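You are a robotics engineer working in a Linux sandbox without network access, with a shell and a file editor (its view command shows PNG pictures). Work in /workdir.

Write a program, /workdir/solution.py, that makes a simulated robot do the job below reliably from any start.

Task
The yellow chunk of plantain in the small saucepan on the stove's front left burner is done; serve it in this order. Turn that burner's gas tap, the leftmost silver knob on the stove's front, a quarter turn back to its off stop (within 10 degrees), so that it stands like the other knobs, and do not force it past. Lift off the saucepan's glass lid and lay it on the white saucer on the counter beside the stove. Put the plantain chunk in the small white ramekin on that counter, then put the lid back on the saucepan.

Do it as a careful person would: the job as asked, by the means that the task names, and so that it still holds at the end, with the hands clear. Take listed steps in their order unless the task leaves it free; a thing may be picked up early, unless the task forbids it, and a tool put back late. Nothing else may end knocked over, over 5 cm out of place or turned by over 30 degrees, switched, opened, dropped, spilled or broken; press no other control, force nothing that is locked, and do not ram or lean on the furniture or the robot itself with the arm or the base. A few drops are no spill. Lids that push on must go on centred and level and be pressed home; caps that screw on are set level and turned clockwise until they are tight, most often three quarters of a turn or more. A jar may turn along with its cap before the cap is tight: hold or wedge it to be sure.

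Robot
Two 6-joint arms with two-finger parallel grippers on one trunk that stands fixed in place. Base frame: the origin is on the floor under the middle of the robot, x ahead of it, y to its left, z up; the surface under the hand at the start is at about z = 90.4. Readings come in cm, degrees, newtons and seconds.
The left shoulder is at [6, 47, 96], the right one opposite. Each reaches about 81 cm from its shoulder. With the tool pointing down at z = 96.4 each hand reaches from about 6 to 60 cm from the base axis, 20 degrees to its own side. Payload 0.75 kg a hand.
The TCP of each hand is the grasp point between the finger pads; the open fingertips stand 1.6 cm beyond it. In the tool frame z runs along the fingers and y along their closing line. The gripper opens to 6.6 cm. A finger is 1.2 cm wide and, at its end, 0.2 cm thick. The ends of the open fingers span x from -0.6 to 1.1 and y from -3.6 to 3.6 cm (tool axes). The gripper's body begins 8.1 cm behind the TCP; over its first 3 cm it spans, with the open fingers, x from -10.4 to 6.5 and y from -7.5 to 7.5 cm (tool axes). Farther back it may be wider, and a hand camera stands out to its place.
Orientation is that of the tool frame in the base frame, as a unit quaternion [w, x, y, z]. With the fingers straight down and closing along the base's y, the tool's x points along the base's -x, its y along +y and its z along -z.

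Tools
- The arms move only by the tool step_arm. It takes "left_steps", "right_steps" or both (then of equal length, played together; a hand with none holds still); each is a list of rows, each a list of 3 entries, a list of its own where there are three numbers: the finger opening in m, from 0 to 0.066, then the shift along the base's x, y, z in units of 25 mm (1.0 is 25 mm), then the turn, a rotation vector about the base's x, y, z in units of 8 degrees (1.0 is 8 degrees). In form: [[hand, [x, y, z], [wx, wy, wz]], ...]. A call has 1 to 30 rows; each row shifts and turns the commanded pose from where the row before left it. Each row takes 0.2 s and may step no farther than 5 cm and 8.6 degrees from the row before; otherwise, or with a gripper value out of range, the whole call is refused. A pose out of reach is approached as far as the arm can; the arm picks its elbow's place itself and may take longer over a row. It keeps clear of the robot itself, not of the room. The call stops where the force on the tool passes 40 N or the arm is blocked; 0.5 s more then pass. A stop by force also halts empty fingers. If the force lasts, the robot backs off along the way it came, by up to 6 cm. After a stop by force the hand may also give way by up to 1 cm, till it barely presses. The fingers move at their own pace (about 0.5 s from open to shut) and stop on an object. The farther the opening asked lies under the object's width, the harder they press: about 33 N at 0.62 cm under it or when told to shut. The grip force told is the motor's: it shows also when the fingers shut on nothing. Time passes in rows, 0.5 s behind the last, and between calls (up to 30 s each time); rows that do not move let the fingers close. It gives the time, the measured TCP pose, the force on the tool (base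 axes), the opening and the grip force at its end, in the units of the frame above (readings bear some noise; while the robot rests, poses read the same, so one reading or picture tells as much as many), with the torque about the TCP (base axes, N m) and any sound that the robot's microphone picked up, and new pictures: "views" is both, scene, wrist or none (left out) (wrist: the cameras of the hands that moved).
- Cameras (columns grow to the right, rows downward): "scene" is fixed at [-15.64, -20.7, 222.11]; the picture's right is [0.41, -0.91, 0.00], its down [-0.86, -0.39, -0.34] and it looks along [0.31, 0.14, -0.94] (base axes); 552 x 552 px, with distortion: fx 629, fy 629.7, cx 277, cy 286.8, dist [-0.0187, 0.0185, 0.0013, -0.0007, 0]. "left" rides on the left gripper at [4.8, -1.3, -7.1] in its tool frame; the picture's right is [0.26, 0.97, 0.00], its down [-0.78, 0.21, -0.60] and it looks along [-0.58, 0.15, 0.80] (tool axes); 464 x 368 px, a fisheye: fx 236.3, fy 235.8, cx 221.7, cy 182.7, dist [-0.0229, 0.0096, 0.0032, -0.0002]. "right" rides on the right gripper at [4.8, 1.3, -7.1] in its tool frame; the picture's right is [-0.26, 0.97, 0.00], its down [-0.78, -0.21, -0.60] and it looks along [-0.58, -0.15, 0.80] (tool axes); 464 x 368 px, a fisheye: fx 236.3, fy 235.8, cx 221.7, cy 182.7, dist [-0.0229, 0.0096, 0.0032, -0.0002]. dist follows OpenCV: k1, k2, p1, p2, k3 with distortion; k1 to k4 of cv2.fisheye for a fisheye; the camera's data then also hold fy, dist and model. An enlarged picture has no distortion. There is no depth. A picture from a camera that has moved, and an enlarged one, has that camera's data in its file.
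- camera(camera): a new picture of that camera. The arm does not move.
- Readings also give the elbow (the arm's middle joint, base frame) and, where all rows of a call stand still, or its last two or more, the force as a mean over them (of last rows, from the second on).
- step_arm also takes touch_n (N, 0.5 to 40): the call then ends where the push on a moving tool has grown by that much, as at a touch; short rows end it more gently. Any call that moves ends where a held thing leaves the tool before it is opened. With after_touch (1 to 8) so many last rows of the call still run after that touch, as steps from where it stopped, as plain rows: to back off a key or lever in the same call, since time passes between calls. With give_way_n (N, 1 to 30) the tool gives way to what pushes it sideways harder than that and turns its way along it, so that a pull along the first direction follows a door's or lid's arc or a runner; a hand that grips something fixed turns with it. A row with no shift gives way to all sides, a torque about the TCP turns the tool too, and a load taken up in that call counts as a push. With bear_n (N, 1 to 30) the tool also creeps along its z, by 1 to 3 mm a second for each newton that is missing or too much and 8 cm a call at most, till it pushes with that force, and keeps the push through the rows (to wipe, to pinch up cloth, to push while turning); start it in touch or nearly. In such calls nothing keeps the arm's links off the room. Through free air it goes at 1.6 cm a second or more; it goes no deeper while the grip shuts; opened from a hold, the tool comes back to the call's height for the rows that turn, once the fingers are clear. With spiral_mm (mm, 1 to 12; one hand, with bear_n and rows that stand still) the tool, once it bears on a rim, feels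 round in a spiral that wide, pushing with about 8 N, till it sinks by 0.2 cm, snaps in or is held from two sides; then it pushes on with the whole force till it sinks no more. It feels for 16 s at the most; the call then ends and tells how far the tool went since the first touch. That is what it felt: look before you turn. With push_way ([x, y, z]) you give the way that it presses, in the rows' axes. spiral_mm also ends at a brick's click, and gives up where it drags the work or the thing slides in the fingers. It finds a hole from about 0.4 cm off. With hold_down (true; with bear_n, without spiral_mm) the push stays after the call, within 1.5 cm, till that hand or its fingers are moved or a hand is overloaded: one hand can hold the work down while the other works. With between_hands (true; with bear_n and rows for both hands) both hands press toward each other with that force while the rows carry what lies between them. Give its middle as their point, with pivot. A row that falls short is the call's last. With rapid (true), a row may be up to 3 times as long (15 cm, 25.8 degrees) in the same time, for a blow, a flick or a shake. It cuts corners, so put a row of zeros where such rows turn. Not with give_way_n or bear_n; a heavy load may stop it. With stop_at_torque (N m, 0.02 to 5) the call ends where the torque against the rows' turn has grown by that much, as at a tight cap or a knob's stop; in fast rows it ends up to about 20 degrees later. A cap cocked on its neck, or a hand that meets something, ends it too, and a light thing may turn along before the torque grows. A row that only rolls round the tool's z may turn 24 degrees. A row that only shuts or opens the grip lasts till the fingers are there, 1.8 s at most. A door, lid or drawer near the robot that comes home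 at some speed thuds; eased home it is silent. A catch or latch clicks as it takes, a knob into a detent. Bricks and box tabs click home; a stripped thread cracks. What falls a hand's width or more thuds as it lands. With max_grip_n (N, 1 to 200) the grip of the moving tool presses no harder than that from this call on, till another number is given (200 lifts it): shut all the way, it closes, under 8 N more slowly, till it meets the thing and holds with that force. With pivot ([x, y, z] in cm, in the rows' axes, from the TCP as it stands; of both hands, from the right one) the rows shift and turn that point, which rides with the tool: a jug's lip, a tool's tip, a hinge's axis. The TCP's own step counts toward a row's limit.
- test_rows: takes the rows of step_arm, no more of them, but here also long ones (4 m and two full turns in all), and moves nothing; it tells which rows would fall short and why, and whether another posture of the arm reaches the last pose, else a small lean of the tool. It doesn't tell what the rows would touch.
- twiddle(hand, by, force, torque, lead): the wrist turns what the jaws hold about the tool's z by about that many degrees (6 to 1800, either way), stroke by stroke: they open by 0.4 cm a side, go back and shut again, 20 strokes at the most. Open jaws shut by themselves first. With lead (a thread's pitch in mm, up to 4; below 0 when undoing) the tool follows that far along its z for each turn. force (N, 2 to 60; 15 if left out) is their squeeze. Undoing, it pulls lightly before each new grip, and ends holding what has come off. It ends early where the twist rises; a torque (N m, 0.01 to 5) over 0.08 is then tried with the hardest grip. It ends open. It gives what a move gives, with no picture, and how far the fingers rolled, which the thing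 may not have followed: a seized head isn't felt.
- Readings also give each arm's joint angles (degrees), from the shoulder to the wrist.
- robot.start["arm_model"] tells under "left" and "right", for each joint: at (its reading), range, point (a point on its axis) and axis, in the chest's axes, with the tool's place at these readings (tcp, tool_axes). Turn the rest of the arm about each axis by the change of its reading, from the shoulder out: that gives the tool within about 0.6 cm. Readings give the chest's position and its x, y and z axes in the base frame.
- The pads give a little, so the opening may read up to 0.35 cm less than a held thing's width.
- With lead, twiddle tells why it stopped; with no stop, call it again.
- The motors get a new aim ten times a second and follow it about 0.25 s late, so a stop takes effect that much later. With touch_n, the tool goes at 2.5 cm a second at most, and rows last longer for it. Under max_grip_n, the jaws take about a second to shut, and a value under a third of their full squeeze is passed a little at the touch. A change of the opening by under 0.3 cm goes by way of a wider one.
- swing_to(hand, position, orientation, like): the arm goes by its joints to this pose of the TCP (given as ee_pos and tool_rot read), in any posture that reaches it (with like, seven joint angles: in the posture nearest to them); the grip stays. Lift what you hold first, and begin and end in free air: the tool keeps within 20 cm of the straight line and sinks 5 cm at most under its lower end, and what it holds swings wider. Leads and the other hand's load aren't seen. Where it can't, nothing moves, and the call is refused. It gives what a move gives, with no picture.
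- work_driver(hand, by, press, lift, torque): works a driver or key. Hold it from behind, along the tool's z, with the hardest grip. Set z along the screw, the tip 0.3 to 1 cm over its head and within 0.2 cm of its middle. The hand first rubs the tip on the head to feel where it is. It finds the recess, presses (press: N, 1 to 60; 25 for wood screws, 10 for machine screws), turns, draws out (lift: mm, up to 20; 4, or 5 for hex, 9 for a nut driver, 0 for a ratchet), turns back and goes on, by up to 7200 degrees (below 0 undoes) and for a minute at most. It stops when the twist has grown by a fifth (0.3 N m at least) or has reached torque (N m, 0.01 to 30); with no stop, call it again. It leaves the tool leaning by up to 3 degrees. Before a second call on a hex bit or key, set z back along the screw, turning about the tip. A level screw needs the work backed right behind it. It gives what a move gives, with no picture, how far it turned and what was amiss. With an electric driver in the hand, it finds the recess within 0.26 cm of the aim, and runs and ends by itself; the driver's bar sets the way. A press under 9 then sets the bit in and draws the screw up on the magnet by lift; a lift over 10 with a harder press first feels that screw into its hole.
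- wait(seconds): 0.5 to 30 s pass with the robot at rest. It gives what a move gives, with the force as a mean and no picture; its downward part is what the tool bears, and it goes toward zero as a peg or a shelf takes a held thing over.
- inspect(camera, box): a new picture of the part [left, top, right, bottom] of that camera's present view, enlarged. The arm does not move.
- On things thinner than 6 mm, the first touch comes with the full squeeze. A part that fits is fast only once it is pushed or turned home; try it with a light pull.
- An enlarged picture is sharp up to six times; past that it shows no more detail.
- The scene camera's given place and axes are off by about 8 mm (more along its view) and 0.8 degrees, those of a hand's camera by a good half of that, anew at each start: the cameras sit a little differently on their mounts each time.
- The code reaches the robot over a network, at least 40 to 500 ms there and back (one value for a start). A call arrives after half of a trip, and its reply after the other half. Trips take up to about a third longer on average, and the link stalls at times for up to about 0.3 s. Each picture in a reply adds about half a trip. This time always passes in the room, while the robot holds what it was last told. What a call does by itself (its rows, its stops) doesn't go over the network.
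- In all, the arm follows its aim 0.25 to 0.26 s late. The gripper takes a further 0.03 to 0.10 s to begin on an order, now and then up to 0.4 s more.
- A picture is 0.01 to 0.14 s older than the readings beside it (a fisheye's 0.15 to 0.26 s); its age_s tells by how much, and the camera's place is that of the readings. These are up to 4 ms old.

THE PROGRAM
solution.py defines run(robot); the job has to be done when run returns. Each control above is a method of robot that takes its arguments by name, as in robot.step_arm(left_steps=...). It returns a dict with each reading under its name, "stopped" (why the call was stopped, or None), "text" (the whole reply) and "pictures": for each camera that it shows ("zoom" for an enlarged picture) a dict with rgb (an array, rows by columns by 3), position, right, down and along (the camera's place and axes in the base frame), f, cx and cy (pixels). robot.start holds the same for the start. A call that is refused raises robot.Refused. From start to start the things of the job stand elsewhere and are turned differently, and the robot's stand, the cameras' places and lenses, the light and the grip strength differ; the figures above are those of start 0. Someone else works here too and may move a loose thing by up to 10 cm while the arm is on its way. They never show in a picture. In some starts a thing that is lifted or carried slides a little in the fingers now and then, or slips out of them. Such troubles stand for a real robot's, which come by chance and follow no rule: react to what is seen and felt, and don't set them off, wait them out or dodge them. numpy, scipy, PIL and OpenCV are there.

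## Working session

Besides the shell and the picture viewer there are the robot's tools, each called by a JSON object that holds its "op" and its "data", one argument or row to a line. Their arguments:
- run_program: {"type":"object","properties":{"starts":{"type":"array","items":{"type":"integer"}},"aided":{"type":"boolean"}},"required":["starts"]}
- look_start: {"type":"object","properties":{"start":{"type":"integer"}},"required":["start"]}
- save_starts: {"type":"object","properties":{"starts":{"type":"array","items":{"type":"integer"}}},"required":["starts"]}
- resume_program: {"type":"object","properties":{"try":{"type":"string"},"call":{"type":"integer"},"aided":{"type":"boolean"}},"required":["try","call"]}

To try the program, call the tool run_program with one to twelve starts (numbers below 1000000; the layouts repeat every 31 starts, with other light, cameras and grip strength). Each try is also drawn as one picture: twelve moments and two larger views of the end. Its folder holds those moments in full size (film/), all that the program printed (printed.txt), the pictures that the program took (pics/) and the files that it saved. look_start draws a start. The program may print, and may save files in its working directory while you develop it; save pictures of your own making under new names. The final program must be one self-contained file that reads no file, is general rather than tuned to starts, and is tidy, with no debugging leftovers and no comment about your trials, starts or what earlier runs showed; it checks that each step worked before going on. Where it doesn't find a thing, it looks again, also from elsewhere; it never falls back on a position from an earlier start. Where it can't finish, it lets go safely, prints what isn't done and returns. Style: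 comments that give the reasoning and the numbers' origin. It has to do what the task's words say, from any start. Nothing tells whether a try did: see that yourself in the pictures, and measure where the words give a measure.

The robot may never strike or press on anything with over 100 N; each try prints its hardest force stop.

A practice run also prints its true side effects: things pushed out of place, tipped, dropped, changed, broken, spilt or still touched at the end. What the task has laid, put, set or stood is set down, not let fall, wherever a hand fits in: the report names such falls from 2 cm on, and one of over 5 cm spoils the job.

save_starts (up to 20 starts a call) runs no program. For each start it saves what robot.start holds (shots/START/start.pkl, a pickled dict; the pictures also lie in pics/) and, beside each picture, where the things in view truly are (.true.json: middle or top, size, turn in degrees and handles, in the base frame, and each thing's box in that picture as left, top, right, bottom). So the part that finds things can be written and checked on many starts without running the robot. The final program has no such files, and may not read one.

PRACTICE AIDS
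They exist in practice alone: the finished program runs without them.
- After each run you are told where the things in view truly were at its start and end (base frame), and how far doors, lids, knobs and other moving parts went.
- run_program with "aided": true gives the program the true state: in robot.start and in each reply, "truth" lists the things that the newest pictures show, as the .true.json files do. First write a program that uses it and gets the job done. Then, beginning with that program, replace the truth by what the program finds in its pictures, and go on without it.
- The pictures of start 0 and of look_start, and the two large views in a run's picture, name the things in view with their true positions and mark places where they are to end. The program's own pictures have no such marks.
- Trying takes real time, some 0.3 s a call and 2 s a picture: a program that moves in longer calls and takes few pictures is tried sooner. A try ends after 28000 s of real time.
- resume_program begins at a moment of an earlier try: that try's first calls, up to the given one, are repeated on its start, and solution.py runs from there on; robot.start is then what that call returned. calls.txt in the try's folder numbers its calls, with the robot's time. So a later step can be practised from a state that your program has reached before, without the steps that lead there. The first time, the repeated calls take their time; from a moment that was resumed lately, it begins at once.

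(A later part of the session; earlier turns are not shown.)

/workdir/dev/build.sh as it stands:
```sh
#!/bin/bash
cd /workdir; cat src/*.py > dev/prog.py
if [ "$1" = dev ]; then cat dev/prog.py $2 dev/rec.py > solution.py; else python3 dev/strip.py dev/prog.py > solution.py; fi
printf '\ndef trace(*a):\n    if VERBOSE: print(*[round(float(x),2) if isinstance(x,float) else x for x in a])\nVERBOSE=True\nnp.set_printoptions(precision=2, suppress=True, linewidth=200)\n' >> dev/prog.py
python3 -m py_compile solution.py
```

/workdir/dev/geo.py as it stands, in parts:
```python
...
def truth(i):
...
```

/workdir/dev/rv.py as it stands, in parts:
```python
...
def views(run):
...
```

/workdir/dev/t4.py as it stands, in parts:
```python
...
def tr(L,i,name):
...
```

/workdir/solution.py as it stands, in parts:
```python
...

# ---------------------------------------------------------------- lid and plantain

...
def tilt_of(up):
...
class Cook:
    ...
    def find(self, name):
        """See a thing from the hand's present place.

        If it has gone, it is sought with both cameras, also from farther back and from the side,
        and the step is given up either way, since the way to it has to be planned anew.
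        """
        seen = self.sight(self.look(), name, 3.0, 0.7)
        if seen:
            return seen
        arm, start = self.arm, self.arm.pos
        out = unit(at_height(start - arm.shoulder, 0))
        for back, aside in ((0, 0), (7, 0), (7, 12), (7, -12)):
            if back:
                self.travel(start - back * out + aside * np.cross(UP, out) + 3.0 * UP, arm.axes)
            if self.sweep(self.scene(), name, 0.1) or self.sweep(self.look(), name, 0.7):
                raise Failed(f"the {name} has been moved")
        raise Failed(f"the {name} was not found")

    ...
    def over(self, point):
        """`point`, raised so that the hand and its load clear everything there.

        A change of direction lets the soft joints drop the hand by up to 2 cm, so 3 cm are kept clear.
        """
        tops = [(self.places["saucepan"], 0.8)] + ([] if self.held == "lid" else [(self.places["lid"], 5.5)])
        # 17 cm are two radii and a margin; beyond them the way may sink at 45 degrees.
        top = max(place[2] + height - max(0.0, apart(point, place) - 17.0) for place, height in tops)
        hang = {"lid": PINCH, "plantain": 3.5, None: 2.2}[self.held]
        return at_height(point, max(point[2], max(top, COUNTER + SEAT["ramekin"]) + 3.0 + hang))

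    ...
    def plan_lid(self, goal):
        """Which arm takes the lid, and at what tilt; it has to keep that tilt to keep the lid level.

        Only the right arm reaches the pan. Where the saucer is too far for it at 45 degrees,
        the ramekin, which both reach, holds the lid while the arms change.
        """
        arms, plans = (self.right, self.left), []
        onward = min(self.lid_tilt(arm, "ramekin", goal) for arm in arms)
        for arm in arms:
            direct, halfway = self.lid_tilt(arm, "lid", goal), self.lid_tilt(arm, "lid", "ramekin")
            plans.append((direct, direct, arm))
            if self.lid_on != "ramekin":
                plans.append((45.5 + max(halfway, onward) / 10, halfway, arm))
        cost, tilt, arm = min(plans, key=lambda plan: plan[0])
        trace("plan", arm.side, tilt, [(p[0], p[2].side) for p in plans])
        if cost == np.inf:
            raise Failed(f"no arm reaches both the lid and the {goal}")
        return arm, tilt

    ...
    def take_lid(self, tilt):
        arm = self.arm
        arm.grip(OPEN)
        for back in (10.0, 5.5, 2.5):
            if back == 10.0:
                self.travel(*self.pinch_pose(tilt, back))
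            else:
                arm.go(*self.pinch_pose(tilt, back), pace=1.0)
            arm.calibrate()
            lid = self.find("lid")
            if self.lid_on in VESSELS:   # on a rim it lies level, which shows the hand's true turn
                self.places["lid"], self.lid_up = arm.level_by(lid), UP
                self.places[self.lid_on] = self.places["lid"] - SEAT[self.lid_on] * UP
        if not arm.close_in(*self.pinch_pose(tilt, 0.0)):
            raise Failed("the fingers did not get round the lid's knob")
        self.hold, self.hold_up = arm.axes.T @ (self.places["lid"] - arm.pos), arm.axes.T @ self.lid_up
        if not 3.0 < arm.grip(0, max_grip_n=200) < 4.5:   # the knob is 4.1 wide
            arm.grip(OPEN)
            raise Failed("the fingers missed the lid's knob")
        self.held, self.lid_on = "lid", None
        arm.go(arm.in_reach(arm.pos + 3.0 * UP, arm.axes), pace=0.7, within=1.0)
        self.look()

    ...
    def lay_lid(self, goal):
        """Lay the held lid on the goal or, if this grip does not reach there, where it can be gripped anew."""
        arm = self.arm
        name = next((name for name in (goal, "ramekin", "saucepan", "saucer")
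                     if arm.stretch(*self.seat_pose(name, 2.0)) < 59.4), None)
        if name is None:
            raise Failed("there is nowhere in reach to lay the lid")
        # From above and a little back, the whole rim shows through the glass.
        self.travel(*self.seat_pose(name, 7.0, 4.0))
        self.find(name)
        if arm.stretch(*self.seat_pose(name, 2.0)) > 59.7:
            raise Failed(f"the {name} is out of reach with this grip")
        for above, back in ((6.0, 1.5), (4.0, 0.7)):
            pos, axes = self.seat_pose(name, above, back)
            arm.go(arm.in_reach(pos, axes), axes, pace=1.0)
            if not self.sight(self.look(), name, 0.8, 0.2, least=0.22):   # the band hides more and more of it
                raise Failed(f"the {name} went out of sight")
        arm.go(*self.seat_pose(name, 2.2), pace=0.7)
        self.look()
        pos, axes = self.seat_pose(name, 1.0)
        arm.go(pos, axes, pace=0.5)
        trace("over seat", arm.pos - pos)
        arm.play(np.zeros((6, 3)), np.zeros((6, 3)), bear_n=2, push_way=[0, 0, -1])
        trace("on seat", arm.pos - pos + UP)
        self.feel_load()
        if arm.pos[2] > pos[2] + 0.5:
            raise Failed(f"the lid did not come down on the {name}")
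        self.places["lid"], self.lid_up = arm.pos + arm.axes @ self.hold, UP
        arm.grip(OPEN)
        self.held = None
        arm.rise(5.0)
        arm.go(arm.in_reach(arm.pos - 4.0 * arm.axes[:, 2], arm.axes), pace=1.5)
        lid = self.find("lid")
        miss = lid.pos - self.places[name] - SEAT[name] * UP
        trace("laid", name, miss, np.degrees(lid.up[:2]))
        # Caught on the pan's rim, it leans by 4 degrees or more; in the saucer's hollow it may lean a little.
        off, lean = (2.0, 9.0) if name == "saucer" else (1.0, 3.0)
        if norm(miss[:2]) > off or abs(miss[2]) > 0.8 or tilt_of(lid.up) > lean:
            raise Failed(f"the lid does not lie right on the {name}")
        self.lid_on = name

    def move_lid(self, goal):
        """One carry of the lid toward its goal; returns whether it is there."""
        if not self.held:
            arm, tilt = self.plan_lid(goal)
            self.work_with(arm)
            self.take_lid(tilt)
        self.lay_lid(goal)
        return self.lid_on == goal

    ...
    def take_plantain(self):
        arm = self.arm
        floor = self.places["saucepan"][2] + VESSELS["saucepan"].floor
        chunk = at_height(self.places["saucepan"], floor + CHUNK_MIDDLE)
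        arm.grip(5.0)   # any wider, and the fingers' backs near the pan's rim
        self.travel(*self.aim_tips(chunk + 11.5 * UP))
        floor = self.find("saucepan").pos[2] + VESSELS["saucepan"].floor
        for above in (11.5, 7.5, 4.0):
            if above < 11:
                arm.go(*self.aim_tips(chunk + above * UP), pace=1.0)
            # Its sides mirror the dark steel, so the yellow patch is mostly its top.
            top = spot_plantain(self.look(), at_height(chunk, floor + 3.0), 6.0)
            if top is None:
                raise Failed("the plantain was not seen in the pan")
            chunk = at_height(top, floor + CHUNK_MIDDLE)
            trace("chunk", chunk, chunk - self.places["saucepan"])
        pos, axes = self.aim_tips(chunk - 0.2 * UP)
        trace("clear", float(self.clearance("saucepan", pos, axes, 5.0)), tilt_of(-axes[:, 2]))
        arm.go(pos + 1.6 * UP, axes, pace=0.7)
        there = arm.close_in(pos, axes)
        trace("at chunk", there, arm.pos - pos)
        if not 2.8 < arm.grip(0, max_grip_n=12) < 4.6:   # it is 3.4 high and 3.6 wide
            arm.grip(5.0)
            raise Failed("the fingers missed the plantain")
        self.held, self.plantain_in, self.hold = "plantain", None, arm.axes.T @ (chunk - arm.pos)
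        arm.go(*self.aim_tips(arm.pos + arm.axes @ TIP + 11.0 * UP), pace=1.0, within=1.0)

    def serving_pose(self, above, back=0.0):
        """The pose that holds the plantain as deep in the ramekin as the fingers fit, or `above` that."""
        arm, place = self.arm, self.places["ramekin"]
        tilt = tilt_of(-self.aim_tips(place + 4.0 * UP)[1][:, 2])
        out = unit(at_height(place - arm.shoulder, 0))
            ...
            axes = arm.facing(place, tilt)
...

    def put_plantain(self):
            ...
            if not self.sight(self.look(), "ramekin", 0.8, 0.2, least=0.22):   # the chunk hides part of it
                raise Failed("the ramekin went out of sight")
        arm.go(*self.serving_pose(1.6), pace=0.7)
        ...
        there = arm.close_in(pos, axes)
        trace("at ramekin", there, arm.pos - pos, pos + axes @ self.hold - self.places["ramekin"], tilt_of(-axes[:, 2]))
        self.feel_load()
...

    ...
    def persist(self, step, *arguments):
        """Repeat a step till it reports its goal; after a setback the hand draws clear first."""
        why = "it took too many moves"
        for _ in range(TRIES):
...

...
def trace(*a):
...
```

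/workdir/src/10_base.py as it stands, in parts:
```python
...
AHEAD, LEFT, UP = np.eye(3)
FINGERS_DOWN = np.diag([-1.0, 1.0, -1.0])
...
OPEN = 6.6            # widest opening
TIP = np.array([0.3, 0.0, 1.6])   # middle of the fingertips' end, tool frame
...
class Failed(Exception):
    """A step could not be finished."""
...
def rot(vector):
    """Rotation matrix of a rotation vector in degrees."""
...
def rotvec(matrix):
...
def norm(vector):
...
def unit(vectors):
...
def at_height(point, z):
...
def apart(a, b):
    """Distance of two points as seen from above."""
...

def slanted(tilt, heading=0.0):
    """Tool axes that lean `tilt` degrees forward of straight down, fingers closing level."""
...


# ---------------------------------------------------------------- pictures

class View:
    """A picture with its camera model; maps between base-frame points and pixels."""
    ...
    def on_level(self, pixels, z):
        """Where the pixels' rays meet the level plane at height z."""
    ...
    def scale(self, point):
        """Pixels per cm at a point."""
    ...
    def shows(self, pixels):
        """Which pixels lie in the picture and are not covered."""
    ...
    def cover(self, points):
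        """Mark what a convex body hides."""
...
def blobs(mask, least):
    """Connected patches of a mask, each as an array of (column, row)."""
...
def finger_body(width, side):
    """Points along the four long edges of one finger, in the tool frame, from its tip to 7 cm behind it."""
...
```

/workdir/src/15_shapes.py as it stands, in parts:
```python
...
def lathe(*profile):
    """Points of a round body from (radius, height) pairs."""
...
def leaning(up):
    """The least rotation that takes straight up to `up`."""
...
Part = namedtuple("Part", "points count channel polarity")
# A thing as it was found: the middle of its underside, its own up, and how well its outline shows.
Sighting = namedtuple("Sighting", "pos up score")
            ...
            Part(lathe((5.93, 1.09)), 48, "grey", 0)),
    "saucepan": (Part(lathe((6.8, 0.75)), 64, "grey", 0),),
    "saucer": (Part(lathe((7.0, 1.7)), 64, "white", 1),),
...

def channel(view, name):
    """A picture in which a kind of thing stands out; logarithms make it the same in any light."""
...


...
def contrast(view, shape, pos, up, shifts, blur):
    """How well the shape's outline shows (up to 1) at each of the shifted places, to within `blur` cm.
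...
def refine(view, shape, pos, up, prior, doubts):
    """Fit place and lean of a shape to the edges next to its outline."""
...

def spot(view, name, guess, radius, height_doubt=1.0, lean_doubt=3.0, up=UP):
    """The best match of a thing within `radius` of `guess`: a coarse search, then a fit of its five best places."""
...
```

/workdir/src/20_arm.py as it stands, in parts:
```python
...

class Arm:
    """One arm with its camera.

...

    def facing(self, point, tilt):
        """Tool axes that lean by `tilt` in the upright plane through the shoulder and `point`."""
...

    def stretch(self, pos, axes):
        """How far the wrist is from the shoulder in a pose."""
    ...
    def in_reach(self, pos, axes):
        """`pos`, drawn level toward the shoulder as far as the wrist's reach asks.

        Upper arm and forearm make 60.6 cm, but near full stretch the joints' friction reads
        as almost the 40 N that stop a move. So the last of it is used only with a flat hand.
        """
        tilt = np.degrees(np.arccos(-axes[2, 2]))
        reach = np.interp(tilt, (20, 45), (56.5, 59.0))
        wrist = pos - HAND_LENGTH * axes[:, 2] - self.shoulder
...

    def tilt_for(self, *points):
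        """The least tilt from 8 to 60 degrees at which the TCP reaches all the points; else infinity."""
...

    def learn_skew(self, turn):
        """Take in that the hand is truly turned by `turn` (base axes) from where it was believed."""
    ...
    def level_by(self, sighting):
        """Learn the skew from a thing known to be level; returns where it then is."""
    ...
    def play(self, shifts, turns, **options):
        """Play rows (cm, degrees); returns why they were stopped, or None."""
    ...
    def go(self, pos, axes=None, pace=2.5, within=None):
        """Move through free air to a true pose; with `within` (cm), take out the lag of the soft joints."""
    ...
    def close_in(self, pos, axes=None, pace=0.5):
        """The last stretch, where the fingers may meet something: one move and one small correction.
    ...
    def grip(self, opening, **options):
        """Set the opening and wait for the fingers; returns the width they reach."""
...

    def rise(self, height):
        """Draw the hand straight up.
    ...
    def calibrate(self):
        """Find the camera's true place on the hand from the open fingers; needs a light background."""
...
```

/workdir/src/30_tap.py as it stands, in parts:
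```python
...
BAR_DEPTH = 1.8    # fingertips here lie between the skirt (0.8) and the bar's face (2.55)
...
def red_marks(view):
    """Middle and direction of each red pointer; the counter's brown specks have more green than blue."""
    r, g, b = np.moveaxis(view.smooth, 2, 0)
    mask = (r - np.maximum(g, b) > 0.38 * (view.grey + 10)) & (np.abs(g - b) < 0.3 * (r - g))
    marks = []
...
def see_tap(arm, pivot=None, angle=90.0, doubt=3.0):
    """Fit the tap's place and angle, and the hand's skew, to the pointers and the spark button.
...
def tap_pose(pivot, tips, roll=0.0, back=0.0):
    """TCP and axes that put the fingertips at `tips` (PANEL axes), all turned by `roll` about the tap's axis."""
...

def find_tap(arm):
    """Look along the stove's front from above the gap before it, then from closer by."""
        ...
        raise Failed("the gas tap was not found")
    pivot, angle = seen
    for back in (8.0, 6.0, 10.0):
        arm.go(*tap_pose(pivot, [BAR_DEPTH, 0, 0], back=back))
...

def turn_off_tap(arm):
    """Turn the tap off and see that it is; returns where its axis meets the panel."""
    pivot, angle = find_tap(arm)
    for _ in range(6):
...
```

```bash
cd /workdir && cp -r src dev/src_012
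python3 - <<'E'
s=open('src/15_shapes.py').read()
a=s.index("# A thing as it was found"); b=s.index("def channel(")
s=s[:a]+'''# A thing as it was found: its place, its own up, and how well its outline shows.
Sighting = namedtuple("Sighting", "pos up score")

# Sizes were measured on enlarged pictures from the side and from above. A dish's place is the middle
# of its rim. The lid's place is where it is pinched, just under the widest part of its black knob.
LID_DEPTH = 4.65    # from there down to the edge of its skirt
LID_HEAD = lathe((1.47, 0.85), (1.86, 0.68), (2.06, 0.25), (1.99, -0.11), (1.67, -0.46), (0.95, -1.02))
LID_STEM = lathe((1.03, -0.65), (1.03, -2.35))
LID_BAND = (lathe((6.93, -3.72)), lathe((5.93, -3.56)), lathe((5.9, -LID_DEPTH)))   # outer edge, inner edge, skirt
SHAPES = {
    "knob": (Part(LID_HEAD, 40, "grey", -1),),
    "lid": (Part(LID_HEAD, 40, "grey", -1), Part(LID_STEM, 24, "grey", -1),
            Part(LID_BAND[0], 48, "grey", 0), Part(LID_BAND[1], 48, "grey", 0)),
    "saucepan": (Part(lathe((6.8, 0)), 64, "grey", 0),),
    "saucer": (Part(lathe((7.0, 0)), 64, "white", 1),),
    "ramekin": (Part(lathe((4.85, 0)), 64, "white", 1),),
}


'''+s[b:]
a=s.index("def spot(")
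s=s[:a]+'''def leans_round(up, most):
    """`up` and directions all round it, at most 7 degrees apart, out to `most` degrees."""
    rings = int(np.ceil(most / 7)) if most > 2 else 0   # the fit itself gets over 2 degrees
    return [up] + [leaning(up) @ rot(60 * k / ring * UP) @ rot(most * ring / rings * LEFT) @ UP
                   for ring in range(1, rings + 1) for k in range(6 * ring)]


def matches(view, name, guess, radius, height_doubt, lean_doubt, up=UP):
    """The five best matches of a thing within `radius` of `guess`, the best first: a coarse search, then fits."""
    shape, step = SHAPES[name], float(np.clip(radius / 15, 0.15, 0.35))
    grid = np.arange(-radius, radius + 1e-6, step)
    heights = np.arange(-round(height_doubt / 0.5), round(height_doubt / 0.5) + 1) * 0.5
    shifts = np.stack(np.meshgrid(grid, grid, heights), -1).reshape(-1, 3)
    shifts = shifts[np.hypot(shifts[:, 0], shifts[:, 1]) <= radius + 1e-6]
    ups, batches = leans_round(up, lean_doubt), np.array_split(shifts, len(shifts) // 5000 + 1)
    table = np.array([np.concatenate([contrast(view, shape, guess, its_up, batch, step) for batch in batches])
                      for its_up in ups])
    scores = table.max(0)
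    prior = np.r_[guess, rotvec(leaning(up))[:2]]
    doubts = np.array([radius, radius, height_doubt, lean_doubt, lean_doubt])
    found = []
    for _ in range(5):
        best = scores.argmax()
        scores[np.linalg.norm(shifts - shifts[best], axis=1) < 3.3 * step] = -1
        pos, its_up = refine(view, shape, guess + shifts[best], ups[table[:, best].argmax()], prior, doubts)
        found.append(Sighting(pos, its_up, contrast(view, shape, pos, its_up, np.zeros((1, 3)), 0.1)[0]))
    return sorted(found, key=lambda sighting: -sighting.score)


def spot_fallen_lid(view, guess, radius, height_doubt):
    """The best match of the lid at any lean up to 35 degrees. Its knob looks much the same at all of them."""
    knobs = matches(view, "knob", guess, radius, height_doubt, 0.1)
    return max((matches(view, "lid", knob.pos, 1.2, 1.2, 35.0)[0] for knob in knobs), key=lambda lid: lid.score)


def cover_lid(view, lid):
    """Mark what the knob and the steel band of a held lid hide; the glass can be seen through."""
    turn = leaning(lid.up)
    for part in (LID_HEAD, LID_STEM):
        view.cover(lid.pos + part @ turn.T)
    band = lid.pos + np.array(LID_BAND) @ turn.T
    for i in range(0, 48, 2):
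        view.cover(band[:, [i - 2, i - 1, i]].reshape(-1, 3))


def spot_plantain(view, guess, radius):
    """The yellow patch of the chunk's size that is nearest to `guess`, as a point at that height, or None.

    Its top has a yellowness of 0.4 or more in dim and in glaring light; its images in the steel stay under 0.28.
    It shows 9 to 16 square cm, give or take an error in the guessed height.
    """
    r, g, b = np.moveaxis(view.smooth, 2, 0)
    yellowness = (np.minimum(r, g) - b - 0.5 * (r - g)) / (g + 25)
    found = []
    for blob in blobs(yellowness > 0.3, 20):
        point = view.on_level(blob.mean(0), guess[2])
        area, slimness = len(blob) / view.scale(point) ** 2, np.linalg.cond(np.cov(blob.T))
        trace("patch", point, float(area), float(slimness))
        if 3 < area < 32 and slimness < 6 and apart(point, guess) < radius:
            found.append(point)
    return min(found, key=lambda point: apart(point, guess), default=None)
'''
open('src/15_shapes.py','w').write(s)

s=open('src/10_base.py').read()
s=s.replace('''def slanted(''','''def tilt_of(direction):
    """Degrees between a unit vector and straight up."""
    return float(np.degrees(np.arccos(np.clip(direction[2], -1, 1))))


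def slanted(''')
open('src/10_base.py','w').write(s)

s=open('src/20_arm.py').read()
s=s.replace('''        tilt = np.degrees(np.arccos(-axes[2, 2]))
        reach = np.interp(tilt, (20, 45), (56.5, 59.0))''','''        reach = np.interp(tilt_of(-axes[:, 2]), (20, 45), (56.5, 59.0))''')
a=s.index("    def facing("); b=s.index("    def stretch(")
s=s[:a]+'''    def outward(self, point):
        """The level direction from the shoulder to a point."""
        return unit(at_height(point - self.shoulder, 0))

    def facing(self, point, tilt):
        """Tool axes that lean by `tilt` in the upright plane through the shoulder and `point`."""
        x, y, _ = self.outward(point)
        return slanted(tilt, np.degrees(np.arctan2(y, x)))

'''+s[b:]
a=s.index("    def tilt_for("); b=s.index("    def learn_skew(")
s=s[:a]+'''    def reaches(self, pos, axes):
        return apart(pos, self.in_reach(pos, axes)) == 0

    def tilt_for(self, *points):
        """The least tilt at which the TCP reaches all the points; else infinity."""
        return next((tilt for tilt in range(LEAST_TILT, MOST_TILT + 1)
                     if all(self.reaches(point, self.facing(point, tilt)) for point in points)), np.inf)

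    def aim_tips(self, tips, least=LEAST_TILT, lean=0.0, roll=0.0):
        """The pose that puts the fingertips at a point, tilted by `least` or as much more as the reach asks.

        The hand also leans sideways by `lean`, and is rolled about its fingers by `roll`.
        """
        for tilt in range(least, MOST_TILT + 1):
            axes = rot(lean * self.outward(tips)) @ self.facing(tips, tilt) @ rot(roll * UP)
            if self.reaches(tips - axes @ TIP, axes):
                break
        return self.in_reach(tips - axes @ TIP, axes), axes

'''+s[b:]
s=s.replace('''class Arm:''','''LEAST_TILT = 8    # degrees off straight down; a little tilt lets the hand's camera see over a rim
MOST_TILT = 56    # any flatter, and that camera hangs as low as the dishes


class Arm:''')
open('src/20_arm.py','w').write(s)

s=open('src/30_tap.py').read()
s=s.replace("> 0.38 * (view.grey + 10))","> 0.28 * (view.grey + 10))")
s=s.replace('''"""Middle and direction of each red pointer; the counter's brown specks have more green than blue."""''','''"""Middle and direction of each red pointer.

    Its redness is 0.4 or more even when blurred; the counter's brown specks have more green than blue.
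    """''')
a=s.index("def find_tap("); b=s.index("    pivot, angle = seen\n    for back in (8.0")
s=s[:a]+'''def find_tap(arm, guess):
    """Look at the stove's front from well back, at the guessed place and to both sides, then from closer by."""
    arm.grip(OPEN)
    arm.go(at_height(arm.pos, max(arm.pos[2], 110.0)))
    arm.go(at_height(tap_pose(guess, [BAR_DEPTH, 0, 0], back=13.0)[0], 110.0), slanted(25))
    for sideways in (0, 6, -6, 14):
        arm.go(*tap_pose(guess, [BAR_DEPTH, sideways, 0], back=13.0))   # the guess may be 5 cm off
        seen = see_tap(arm)
        if seen:
            break
    else:
        raise Failed("the gas tap was not found")
'''+s[b:]
s=s.replace("def turn_off_tap(arm):","def turn_off_tap(arm, guess):").replace("pivot, angle = find_tap(arm)","pivot, angle = find_tap(arm, guess)")
open('src/30_tap.py','w').write(s)
E
cat > src/40_cook.py <<'E'
# ---------------------------------------------------------------- lid and plantain

# Measured sizes (cm). For each dish: its rim above the floor, the lid's place above that rim when
# it lies there, the dish's own floor below the rim, and the rim's radius inside and outside.
Dish = namedtuple("Dish", "height seat depth inner outer")
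DISHES = {"saucepan": Dish(101.05, 3.9, 7.45, 6.25, 6.8),
          "ramekin": Dish(94.85, 4.8, 4.45, 4.2, 4.9),
          "saucer": Dish(91.7, 4.4, 1.2, 6.6, 7.0)}
COUNTER = 90.0
BURNER = np.array([14.5, -3.4, 15.85])   # from the tap's pivot to the place of a pan on its burner
CHUNK_MIDDLE = 1.7     # the plantain is 3.4 high and 3.6 wide
CHUNK_OPENING = 5.0    # any wider, and the fingers' backs near the pan's rim
SURE = 0.33            # a thing in plain view scores 0.4 or more; chance patterns stay under 0.3
LIKELY = 0.22          # enough for a half-hidden thing right where it has just been seen
TRIES = 8              # carries and setbacks allowed for one step of the job


class Cook:
    """Does the steps of the job, and keeps track of where the things are."""

    def __init__(self, robot):
        self.robot = robot
        self.right, self.left = Arm(robot, "right"), Arm(robot, "left")
        self.arm = self.right            # the one at work; the other waits at home
        self.scene_shift = np.zeros(3)   # the scene camera's error, as a shift
        self.places = {}
        self.lid_up = UP
        self.lid_on = "saucepan"         # None while it is carried or lies anywhere else
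        self.plantain_in = "saucepan"    # likewise
        self.astray = None               # the lid or the plantain, when it has to be sought afresh
        self.held = None                 # the lid or the plantain, when it is in the fingers
        self.hold = np.zeros(3)          # its place in the tool frame
        self.hold_up = UP                # the held lid's up in that frame
        self.bound_for = "saucepan"      # the dish that the load is being taken to

    # ---- seeing

    def scene(self):
        view = View(self.robot.camera(camera="scene")["pictures"]["scene"])
        view.pos = view.pos + self.scene_shift
        return view

    def look(self):
        """A picture of the working hand's camera, with its load marked as hiding what is behind."""
        self.check_load()
        arm = self.arm
        view = arm.look()
        load = arm.pos + arm.axes @ self.hold
        if self.held == "plantain":
            view.cover(load + lathe((2.3, -2.3), (2.3, 2.3)))
        elif self.held == "lid":
            # The lid may slide or swivel in the fingers at any time, so it is measured in every picture.
            lid = matches(view, "lid", load, 0.8, 0.5, 4.0, arm.axes @ self.hold_up)[0]
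            if lid.score < LIKELY:
                wider = matches(view, "lid", arm.pos, 1.5, 1.0, 21.0, arm.axes @ self.hold_up)[0]
                lid = wider if wider.score > lid.score + 0.05 else lid
            trace("held", arm.axes.T @ (lid.pos - arm.pos), "lean", np.degrees(lid.up[:2]), float(lid.score), arm.width)
            self.hold, self.hold_up = arm.axes.T @ (lid.pos - arm.pos), arm.axes.T @ lid.up
            cover_lid(view, lid)
        return view

    def check_load(self):
        """Notice by the fingers' width that their load is gone."""
        if self.held and self.arm.width < 1.5:   # less than the lid's stem
            self.places[self.held] = self.arm.pos + self.arm.axes @ self.hold
            self.astray, self.held = self.held, None
            raise Failed(f"the {self.astray} slipped out of the fingers")

    def sight(self, view, name, radius, height_doubt, least=SURE):
        """Find a round thing near its last place and note where it is; returns the sighting or None."""
        # Knob and band together show the lid's lean. A bare rim tells little about its own.
        lean = (4.0 if radius < 5 else 2.0, self.lid_up) if name == "lid" else (1.2, UP)
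        seen = matches(view, name, self.places[name], radius, height_doubt, *lean)[0]
        trace("sight", name, radius, seen.pos, "lean", np.degrees(seen.up[:2]), float(seen.score), "moved", seen.pos - self.places[name])
        if seen.score < least:
            return None
        if name == "lid":
            self.note_lid(seen.pos, seen.up)
        else:
            self.places[name] = seen.pos
        return seen

    def note_lid(self, pos, up):
        self.places["lid"], self.lid_up = pos, up
        if self.lid_on:
            self.places[self.lid_on] = pos - DISHES[self.lid_on].seat * UP

    def search(self, name, radius=14.0):
        """Seek a round thing with both cameras, by default as far round as someone may have moved it.

        Between the looks the hand draws back, since it may be what hides the thing.
        """
        for attempt in range(4):
            if attempt == 3 and not self.held:
                self.park()
            elif attempt:
                self.arm.go(self.arm.pos - 6.0 * self.arm.outward(self.arm.pos) + 4.0 * UP, pace=1.5)
            if self.sight(self.scene(), name, radius, 0.1):
                return
            view = self.look()
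            if name in DISHES:   # from close by, one white rim may pass for the other
                for other in {"saucer", "ramekin"} & set(self.places) - {name}:
                    view.cover(self.places[other] + 1.1 * SHAPES[other][0].points)
            if self.sight(view, name, 14.0, 0.7):
                return
        if name == "lid":
            self.astray, self.lid_on = "lid", None
        raise Failed(f"the {name} was not found")

    def find(self, name):
        """See a round thing from where the hand is. If it is elsewhere, the way to it has to be planned anew."""
        seen = self.sight(self.look(), name, 3.0, 0.7)
        if seen is None:
            self.search(name)
            raise Failed(f"the {name} was not where it had been")
        return seen

    # ---- moving about

    def over(self, point):
        """`point`, raised so that the hand and its load clear everything there.

        A change of direction lets the soft joints drop the hand by up to 2 cm, so 3 cm are kept clear.
        """
        tops = [self.places["saucepan"]] + ([] if self.held == "lid" else [self.places["lid"] + UP])
        # 17 cm are two radii and a margin; beyond them the way may sink at 45 degrees.
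        top = max(place[2] - max(0.0, apart(point, place) - 17.0) for place in tops)
        hang = {"lid": LID_DEPTH, "plantain": 3.5, None: 2.2}[self.held]   # under the TCP
        return at_height(point, max(point[2], max(top, DISHES["ramekin"].height) + 3.0 + hang))

    def travel(self, pos, axes):
        """Go to a pose in short legs, no higher than need be: a load that slips should not fall far."""
        arm = self.arm
        start, first = arm.pos, arm.axes
        turn = rotvec(axes @ first.T)
        if apart(start, pos) > 5.0:
            if self.over(start)[2] > start[2] + 1.0:
                arm.go(arm.in_reach(self.over(start), first), first, pace=1.5, within=1.0)
            legs = int(np.ceil(apart(start, pos) / 9.0))
            for share in np.arange(1, legs + 1) / legs:
                between = rot(share * turn) @ first
                arm.go(arm.in_reach(self.over(start + share * (pos - start)), between), between, pace=2.0)
        arm.go(arm.in_reach(pos, axes), axes, pace=1.5, within=0.8)

    def park(self):
        """Take the empty hand home, over the pots' lids."""
        arm = self.arm
        if norm(arm.pos - arm.home) > 3.0:
            arm.go(arm.in_reach(at_height(arm.pos, max(arm.pos[2], 113.0)), arm.axes))
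            arm.go(arm.home, FINGERS_DOWN)

    def work_with(self, arm):
        if arm is not self.arm:
            self.park()
            self.arm = arm

    def release(self, opening):
        """Open, and draw up and back to where the camera has the load in view."""
        arm = self.arm
        self.check_load()
        self.places[self.held] = arm.pos + arm.axes @ self.hold
        arm.grip(opening)
        self.astray, self.held = self.held, None   # until it is seen to lie right
        arm.rise(6.0)
        arm.go(arm.in_reach(arm.pos - 3.5 * arm.axes[:, 2], arm.axes), pace=1.5)

    # ---- the tap

    def close_tap(self):
        """Find the things from above, and turn off the tap in front of the covered pan."""
        arm = self.arm
        if "ramekin" not in self.places or self.astray:
            self.park()
            self.astray, self.lid_on = "lid", "saucepan"
            pan = DISHES["saucepan"]
            self.places = {"lid": np.array([55.0, 0.0, pan.height + pan.seat])}   # the middle of the arms' reach
            self.search("lid", 45.0)
            for name in ("saucer", "ramekin"):   # the counter lies to the stove's left
                self.places[name] = at_height(self.places["lid"] + [7, 35, 0], DISHES[name].height)
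                self.search(name, 32.0)
            self.astray = None
        pivot = turn_off_tap(arm, self.places["saucepan"] - BURNER)
        shift = at_height(pivot + BURNER - self.places["saucepan"], 0)
        self.scene_shift = self.scene_shift + shift
        self.places = {name: place + shift for name, place in self.places.items()}
        return True

    # ---- the lid

    def find_fallen_lid(self):
        """Seek the lid wherever it may lie: roughly from above, then with the nearer hand's camera."""
        self.park()
        guess = at_height(self.places["lid"], 99.0)   # halfway between lying on the counter and on the pan
        seen = spot_fallen_lid(self.scene(), guess, 25.0, 0.1)
        trace("fallen scene", seen)
        guess = seen.pos if seen.score > LIKELY else guess
        self.places["lid"] = at_height(guess, 104.0)   # keeps the hand over it at any height
        self.work_with(min((self.right, self.left), key=lambda arm: apart(arm.shoulder, guess)))
        arm = self.arm
        arm.grip(OPEN)
        for back in (8.0, 14.0, 2.0):
            self.travel(*arm.aim_tips(at_height(guess - back * arm.outward(guess), 111.0), least=20))
            arm.calibrate()
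            seen = spot_fallen_lid(self.look(), guess, 14.0, 6.0)
            trace("fallen wrist", seen)
            if seen.score > SURE:
                self.note_lid(seen.pos, seen.up)
                self.astray = None
                return
        raise Failed("the lid was not found lying with its knob up")

    def lid_tilt(self, arm, *names):
        """The tilt at which an arm can hold the lid over each of the places: 3 cm over, and 7 over the pan."""
        seats = [self.places[name] + (DISHES[name].seat if name in DISHES else 0.0) * UP for name in names]
        return arm.tilt_for(*[seat + (7.0 if seat[2] > 103 else 3.0) * UP for seat in seats])

    def plan_lid(self, goal):
        """Which arm takes the lid, and at what tilt; it has to keep that tilt to keep the lid level.

        Only the right arm reaches the pan. Where it would take a tilt of over 45 degrees to go
        all the way, the ramekin, which both arms reach, holds the lid while they change.
        """
        arms, plans = (self.right, self.left), []
        onward = min(self.lid_tilt(arm, "ramekin", goal) for arm in arms)
        for arm in arms:
            direct, halfway = self.lid_tilt(arm, "lid", goal), self.lid_tilt(arm, "lid", "ramekin")
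            plans.append((direct, direct, arm))
            if self.lid_on != "ramekin":
                plans.append((45.5 + max(halfway, onward) / 10, halfway, arm))
        cost, tilt, arm = min(plans, key=lambda plan: plan[0])
        trace("plan", arm.side, tilt, [(p[0], p[2].side) for p in plans])
        if cost == np.inf:
            raise Failed(f"no arm can take the lid to the {goal}")
        return arm, tilt

    def pinch_pose(self, tilt, back):
        """The pose `back` short of the knob, at `tilt` to the lid's own up, or flatter if the reach asks."""
        arm, place = self.arm, self.places["lid"]
        for flatter in range(40):
            axes = leaning(self.lid_up) @ arm.facing(place, tilt + flatter)
            if arm.reaches(place + 2.0 * UP, axes):
                break
        return place - back * axes[:, 2], axes

    def take_lid(self, tilt):
        arm = self.arm
        arm.grip(OPEN)
        arm.calibrate()
        self.travel(*self.pinch_pose(tilt, 10.0))
        for back in (5.5, 2.5, 0.0):
            arm.calibrate()
            lid = self.find("lid")
            if self.lid_on in ("saucepan", "ramekin"):   # on a rim it lies level, which shows the hand's true turn
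                self.note_lid(arm.level_by(lid), UP)
            if back:
                arm.go(*self.pinch_pose(tilt, back), pace=1.0)
        if not arm.close_in(*self.pinch_pose(tilt, 0.0)):
            raise Failed("the fingers did not get round the lid's knob")
        self.hold, self.hold_up = arm.axes.T @ (self.places["lid"] - arm.pos), arm.axes.T @ self.lid_up
        if not 3.0 < arm.grip(0, max_grip_n=200) < 4.5:   # the knob is 4.1 wide
            arm.grip(OPEN)
            raise Failed("the fingers missed the lid's knob")
        self.held, self.lid_on = "lid", None
        arm.go(arm.in_reach(arm.pos + 3.0 * UP, arm.axes), pace=0.7, within=1.0)   # its skirt sits 0.8 deep in the pan
        self.look()
        if tilt_of(arm.axes @ self.hold_up) > 8:   # it lay aslant: level it once its low edge is clear
            arm.go(arm.in_reach(arm.pos + 3.0 * UP, arm.axes), pace=1.0)
            axes = leaning(arm.axes @ self.hold_up).T @ arm.axes
            arm.go(arm.in_reach(arm.pos, axes), axes, pace=1.0)

    def seat_pose(self, name, above, back=0.0):
        """The pose that holds the lid level, `above` its seat on a dish and `back` toward the shoulder."""
        arm, place = self.arm, self.places[name]
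        axes = arm.facing(place, tilt_of(-self.hold_up))
        axes = leaning(axes @ self.hold_up).T @ axes
        return place + (DISHES[name].seat + above) * UP - back * arm.outward(place) - axes @ self.hold, axes

    def lay_lid(self, goal):
        """Lay the held lid on the goal or, if this grip does not reach there, where it can be gripped anew."""
        arm = self.arm
        name = next((name for name in (goal, "ramekin", "saucepan", "saucer")
                     if arm.stretch(*self.seat_pose(name, 2.0)) < FULL_STRETCH - 0.3), None)
        if name is None:
            raise Failed("no dish is in reach of the lid")
        self.bound_for = name
        self.travel(*self.seat_pose(name, 7.0, 4.0))   # from there the whole rim shows through the glass
        self.find(name)
        if arm.stretch(*self.seat_pose(name, 2.0)) > FULL_STRETCH:
            raise Failed(f"the {name} is out of reach with this grip")
        for above, back in ((6.0, 1.5), (4.0, 0.7)):   # lower still, the lid's band hides most of the rim
            pos, axes = self.seat_pose(name, above, back)
            arm.go(arm.in_reach(pos, axes), axes, pace=1.0)
            if not self.sight(self.look(), name, 0.8, 0.2, LIKELY):
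                raise Failed(f"the {name} went out of sight")
        arm.go(*self.seat_pose(name, 2.2), pace=0.7)
        self.look()
        pos, axes = self.seat_pose(name, 1.0)
        arm.go(pos, axes, pace=0.5)
        trace("over seat", arm.pos - pos)
        arm.lower(6)
        trace("on seat", arm.pos - pos + UP)
        if arm.pos[2] > pos[2] + 0.5:
            raise Failed(f"the lid did not come down on the {name}")
        self.release(OPEN)
        self.lid_up = UP
        lid = self.sight(self.look(), "lid", 3.0, 0.7)
        if lid is None:
            raise Failed(f"the lid did not stay on the {name}")
        self.astray = None
        miss = lid.pos - self.places[name] - DISHES[name].seat * UP
        trace("laid", name, miss, np.degrees(lid.up[:2]))
        # Caught on the pan's rim it leans by over 3 degrees; in the saucer's hollow it may lean and lie well.
        off, lean = (2.0, 9.0) if name == "saucer" else (1.2, 3.0)
        if norm(miss[:2]) > off or abs(miss[2]) > 0.7 or tilt_of(lid.up) > lean:
            raise Failed(f"the lid does not lie right on the {name}")
        self.lid_on = name

    def move_lid(self, goal):
        """One carry of the lid toward its goal; returns whether it is there."""
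        if self.astray:
            self.find_fallen_lid()
        if not self.held:
            arm, tilt = self.plan_lid(goal)
            self.work_with(arm)
            self.take_lid(tilt)
        self.lay_lid(goal)
        return self.lid_on == goal

    # ---- the plantain

    def clearance(self, pos, axes, width):
        """How far the fingers stay from the walls of the pan and the ramekin, up to 1 cm."""
        fingers = pos + np.concatenate([finger_body(width, side) for side in (-1, 1)]) @ axes.T
        gap = 1.0
        for name in ("saucepan", "ramekin"):
            place, dish = self.places[name], DISHES[name]
            radii = np.linalg.norm((fingers - place)[fingers[:, 2] < place[2] + 0.3, :2], axis=1)
            inside = apart(pos + axes @ TIP, place) < dish.inner
            gap = (dish.inner - radii if inside else radii - dish.outer).min(initial=gap)
        return gap

    def find_fallen_plantain(self):
        """Seek the plantain from above, then get its height from two looks of the hand's camera, 8 cm apart."""
        arm = self.arm
        self.park()
        arm.grip(CHUNK_OPENING)
        guess = at_height(self.places["plantain"], 94.0)   # halfway between lying on the counter and in the pan
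        seen = spot_plantain(self.scene(), guess, 35.0)
        guess = guess if seen is None else seen
        across, rays = np.cross(UP, arm.outward(guess)), []
        for aside, back in ((-4, 3), (4, 3), (0, -3), (0, 9), (-8, 3), (8, 3)):
            self.travel(*arm.aim_tips(self.over(guess + 10.0 * UP + aside * across - back * arm.outward(guess))))
            view = self.look()
            seen = spot_plantain(view, guess, 8.0 if rays else 20.0)
            if seen is not None:
                guess = seen
                rays.append((view.pos, np.eye(3) - np.outer(unit(seen - view.pos), unit(seen - view.pos))))
            if len(rays) == 2:
                break
        else:
            raise Failed("the plantain was not found")
        patch = np.linalg.solve(sum(across for _, across in rays), sum(across @ eye for eye, across in rays))
        trace("fallen plantain", patch)
        # The patch is its top and part of its side, whose middle lies about 0.8 over its own.
        self.places["plantain"] = at_height(patch, max(patch[2] - 0.8, COUNTER + CHUNK_MIDDLE))
        self.astray = None
        for name in ("saucepan", "ramekin"):
            if apart(patch, self.places[name]) < DISHES[name].inner and patch[2] < self.places[name][2]:
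                self.plantain_in = name

    def stance_for(self, tips):
        """The plainest least tilt, lean and roll at which the open fingers keep clear of the dishes' walls."""
        def cost(stance):
            pos, axes = self.arm.aim_tips(tips, *stance)
            squeeze = max(0.0, 0.5 - self.clearance(pos, axes, CHUNK_OPENING)) + norm(pos + axes @ TIP - tips)
            return abs(stance[0] - LEAST_TILT) + abs(stance[1]) + abs(stance[2]) / 3 + 100 * squeeze

        return min(itertools.product((LEAST_TILT, -10, 20), (0, 15, -15), (0, 45, -45, 90, -90)), key=cost)

    def take_plantain(self):
        arm, stance = self.arm, ()
        chunk = self.places.get("plantain", self.places["saucepan"] - 6.0 * UP)
        arm.grip(CHUNK_OPENING)
        self.travel(*arm.aim_tips(self.over(chunk + 11.5 * UP - 2.0 * arm.outward(chunk))))
        if self.plantain_in:
            pan = self.find("saucepan").pos
            chunk = at_height(chunk, pan[2] - DISHES["saucepan"].depth + CHUNK_MIDDLE)
        for above in (7.5, 4.0, 1.4):
            # In the pan its sides mirror the dark steel, so the yellow patch is nearly all top.
            patch = spot_plantain(self.look(), chunk + (1.3 if self.plantain_in else 0.8) * UP, 7.0)
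            if patch is None:
                self.places["plantain"], self.astray, self.plantain_in = chunk, "plantain", None
                raise Failed("the plantain was not where it had been")
            chunk = at_height(patch, chunk[2])
            stance = stance or self.stance_for(chunk)
            trace("chunk", chunk, chunk - self.places["saucepan"], stance)
            arm.go(*arm.aim_tips(chunk + above * (UP - 0.1 * arm.outward(chunk)), *stance), pace=0.8)
        pos, axes = arm.aim_tips(chunk - 0.2 * UP, *stance)
        there = arm.close_in(pos, axes)
        trace("at chunk", there, arm.pos - pos, float(self.clearance(pos, axes, 5.0)), tilt_of(-axes[:, 2]))
        if norm(arm.pos - pos) > 1.3:
            raise Failed("the fingers did not get round the plantain")
        if not 2.8 < arm.grip(0, max_grip_n=12) < 4.6:   # lightly, for it is soft
            arm.grip(CHUNK_OPENING)
            raise Failed("the fingers missed the plantain")
        self.held, self.plantain_in, self.hold = "plantain", None, arm.axes.T @ (chunk - arm.pos)
        self.bound_for = "ramekin"
        arm.go(*arm.aim_tips(chunk + 11.0 * UP, *stance), pace=1.0, within=1.0)

    def serving_pose(self, above, back=0.0):
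        """The pose that holds the plantain as deep in the ramekin as the fingers fit, or `above` that."""
        arm, place = self.arm, self.places["ramekin"]
        pos, axes = arm.aim_tips(place - UP)
        if norm(pos + axes @ TIP - place + UP) > 1.0:
            raise Failed("the ramekin is out of reach")
        # Slanted fingers fit better toward the far side, where the floor leaves the chunk 1.6 to spare.
        middle = place + (CHUNK_MIDDLE + 0.3 - DISHES["ramekin"].depth) * UP
        middle = middle + min(0.025 * tilt_of(-axes[:, 2]), 1.0) * arm.outward(place)
        while self.clearance(middle - axes @ self.hold, axes, arm.width + 0.7) < 0.2:
            middle = middle + 0.1 * UP
        return middle + above * UP - back * arm.outward(place) - axes @ self.hold, axes

    def put_plantain(self):
        arm = self.arm
        self.travel(*self.serving_pose(8.5, 3.0))
        self.find("ramekin")
        for above, back in ((6.5, 1.0), (4.0, 0.3)):
            pos, axes = self.serving_pose(above, back)
            arm.go(arm.in_reach(pos, axes), axes, pace=1.0)
            if not self.sight(self.look(), "ramekin", 0.8, 0.2, LIKELY):
                raise Failed("the ramekin went out of sight")
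        for above in (2.0, 0.9):
            arm.go(*self.serving_pose(above), pace=0.6)
        pos, axes = self.serving_pose(0.0)
        there = arm.close_in(pos, axes)
        trace("at ramekin", there, arm.pos - pos, pos + axes @ self.hold - self.places["ramekin"], tilt_of(-axes[:, 2]))
        if arm.pos[2] > pos[2] + 1.2:
            raise Failed("the plantain did not come down in the ramekin")
        self.release(arm.width + 0.8)
        view = self.look()
        seen = self.sight(view, "ramekin", 3.0, 0.7) and spot_plantain(view, self.places["ramekin"] - 1.8 * UP, 3.0)
        trace("served", seen if seen is None else seen - self.places["ramekin"])
        if seen is None:
            raise Failed("the plantain was not seen in the ramekin")
        self.astray, self.plantain_in = None, "ramekin"

    def move_plantain(self):
        """Take the plantain to the ramekin; returns whether it is there."""
        self.work_with(self.right)
        if self.astray:
            self.find_fallen_plantain()
        if self.plantain_in != "ramekin":
            if not self.held:
                self.take_plantain()
            self.put_plantain()
        return True

    # ---- setbacks

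    def persist(self, step, *arguments):
        """Repeat a step till it reports its goal. After a setback the hand first draws clear."""
        why = "it took too many moves"
        for _ in range(TRIES):
            try:
                self.check_load()
                if step(*arguments):
                    return
            except (Failed, self.robot.Refused) as setback:
                why = setback
                trace("SETBACK", str(why))
                if self.arm.pos[2] < 110:
                    self.arm.shift(3.0 * UP - 1.5 * self.arm.axes[:, 2], pace=1.0)
        raise Failed(why)

    def let_go(self):
        """Set a load down on whatever is where it was bound for, and take the hand home."""
        arm = self.arm
        if self.held and arm.width > 1.5:
            self.travel(self.places[self.bound_for] + 9.0 * UP, arm.axes)
            for _ in range(2):
                arm.lower(30)
            self.release(arm.width + 1.5)
        self.park()
E
python3 - <<'E'
s=open('/workdir/src/20_arm.py').read()
s=s.replace('''MOST_TILT = 56 ''','''FULL_STRETCH = 59.7   # wrist from shoulder; upper arm and forearm make 60.6 cm
MOST_TILT = 56 ''')
s=s.replace('''LEAST_TILT = 8    # degrees off straight down; a little tilt lets the hand's camera see over a rim
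FULL_STRETCH = 59.7   # wrist from shoulder; upper arm and forearm make 60.6 cm
MOST_TILT = 56    #''','''FULL_STRETCH = 59.7   # wrist from shoulder; upper arm and forearm make 60.6 cm
LEAST_TILT = 8        # degrees off straight down; near the shoulder the wrist bends no farther with ease
MOST_TILT = 56        #''').replace("any flatter, and that camera","any flatter, and the hand's camera")
s=s.replace("# degrees off straight down; near the shoulder the wrist bends no farther with ease","# degrees off straight down; it takes the hand's body back from what stands behind")
s=s.replace('''Upper arm and forearm make 60.6 cm, but near full stretch the joints' friction reads
        as almost the 40 N that stop a move. So the last of it is used only with a flat hand.''','''Near full stretch the joints' friction reads as almost the 40 N that stop a move.
        So the last 3 cm are used only where the hand is tilted far already.''')
s=s.replace('''    def rise(self, height):''','''    def lower(self, rows):
        """Let the hand sink, for so many rows' time and 8 cm at most, till its load rests on something."""
        self.play(np.zeros((rows, 3)), np.zeros((rows, 3)), bear_n=2, push_way=[0, 0, -1])

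    def rise(self, height):''')
open('/workdir/src/20_arm.py','w').write(s)
E
cat > src/90_run.py <<'E'


def run(robot):
    cook = Cook(robot)
    steps = [("turn the gas tap off", cook.close_tap),
             ("lay the lid on the saucer", cook.move_lid, "saucer"),
             ("put the plantain in the ramekin", cook.move_plantain),
             ("put the lid back on the saucepan", cook.move_lid, "saucepan")]
    try:
        while steps:
            cook.persist(*steps[0][1:])
            steps.pop(0)
    except (Failed, robot.Refused) as why:
        print(f"Not done: {'; '.join(step[0] for step in steps)}. The reason: {why}.")
    try:
        cook.let_go()
    except (Failed, robot.Refused) as why:
        print(f"Not done: take the hand clear. The reason: {why}.")
E
cat > dev/strip.py <<'E'
import ast,sys
src=open(sys.argv[1]).read(); tree=ast.parse(src); kill=set()
for n in ast.walk(tree):
    if isinstance(n,ast.Expr) and isinstance(n.value,ast.Call) and getattr(n.value.func,'id','')=='trace':
        kill|=set(range(n.lineno,n.end_lineno+1))
out=''.join(l for i,l in enumerate(src.splitlines(True),1) if i not in kill)
out=out.replace("        there = arm.close_in(pos, axes)\n","        arm.close_in(pos, axes)\n")
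assert 'trace' not in out
sys.stdout.write(out)
E
dev/build.sh && wc -l solution.py && dev/build.sh dev && cd dev && cat > t11.py <<'E'
# lid fit on the hard recorded cases + stock on all saved starts
from t4 import *
import geo
for run,i in (('012_start11',41),('012_start11',48),('012_start11',50)):
    L,V=views(run); t=np.array(tr(L,i,'saucepan lid')['centre'])+1.95*UP; t0=time.time()
    s=matches(V[i],'lid',t+[-1,-0.3,-0.8],3.0,0.7,4.0)[0]; print(i,s.pos-t,np.degrees(s.up[:2]),'%.2f %.1fs'%(s.score,time.time()-t0))
for run,i in (('012_start11',97),('012_start3',161),('012_start5',78),('012_start5',109)):
    L,V=views(run); v=V[i]; v.free[:]=cv2.circle(0*v.free,tuple(int(c) for c in v.centre),245,1,-1); t0=time.time()
    s=matches(v,'lid',v.tcp,0.8,0.5,4.0)[0]; print(i,s.pos-v.tcp,np.degrees(s.up[:2]),'%.2f %.1fs'%(s.score,time.time()-t0),tr(L,i,'saucepan lid')['tilt'])
R=[]
for i in range(40):
    v=View(geo.load(i)['pictures']['scene']); T=geo.truth(i); T=T if isinstance(T,dict) else {t['name']:t for t in T}
    t0=time.time(); lid=matches(v,'lid',np.array([55,0,104.95]),45,0.1,2.0)[0]; e=lid.pos-np.array(T['saucepan lid']['centre']); row=[lid.score,norm(e[:2])]
    for n,z in (('saucer',91.7),('ramekin',94.85)):
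        s=matches(v,n,at_height(lid.pos+[7,35,0],z),32,0.1,1.2)[0]; row+=[s.score,norm((s.pos-np.array(T[n]['centre'])-e)[:2])]
    R.append(row+[time.time()-t0])
R=np.array(R); print('min',R.min(0)); print('med',np.median(R,0)); print('max',R.max(0)); print(np.sort(R[:,[0,2,4]],0)[:4].T, np.sort(R[:,[3,5]],0)[-4:].T)
E
python3 t11.py
```

```text
1231 solution.py
41 [0.22 0.9  0.48] [ 3.4  -1.49] 0.29 0.5s
48 [0.08 0.9  0.58] [3.17 0.49] 0.33 0.5s
50 [-0.15  0.64  0.67] [-1.95 -3.88] 0.52 0.5s
97 [ 0.13 -0.15  0.38] [ 0.38 -0.91] 0.13 0.2s 1
161 [-0.04  0.01 -0.53] [-7.43  5.16] 0.31 0.2s 10
78 [ 0.02 -0.01  0.27] [0.3  0.68] 0.18 0.2s 1
109 [-0.13  0.11 -0.05] [ 0.7  -0.74] 0.24 0.2s 1
min [0.35 0.04 0.51 0.04 0.35 0.06 1.95]
med [0.58 1.35 0.69 0.39 0.61 0.4  2.14]
max [0.66 4.35 0.77 1.14 0.82 0.93 2.37]
[[0.35 0.39 0.43 0.45]
 [0.51 0.52 0.57 0.57]
 [0.35 0.43 0.49 0.49]] [[0.71 0.74 1.14 1.14]
 [0.72 0.79 0.88 0.93]]
```

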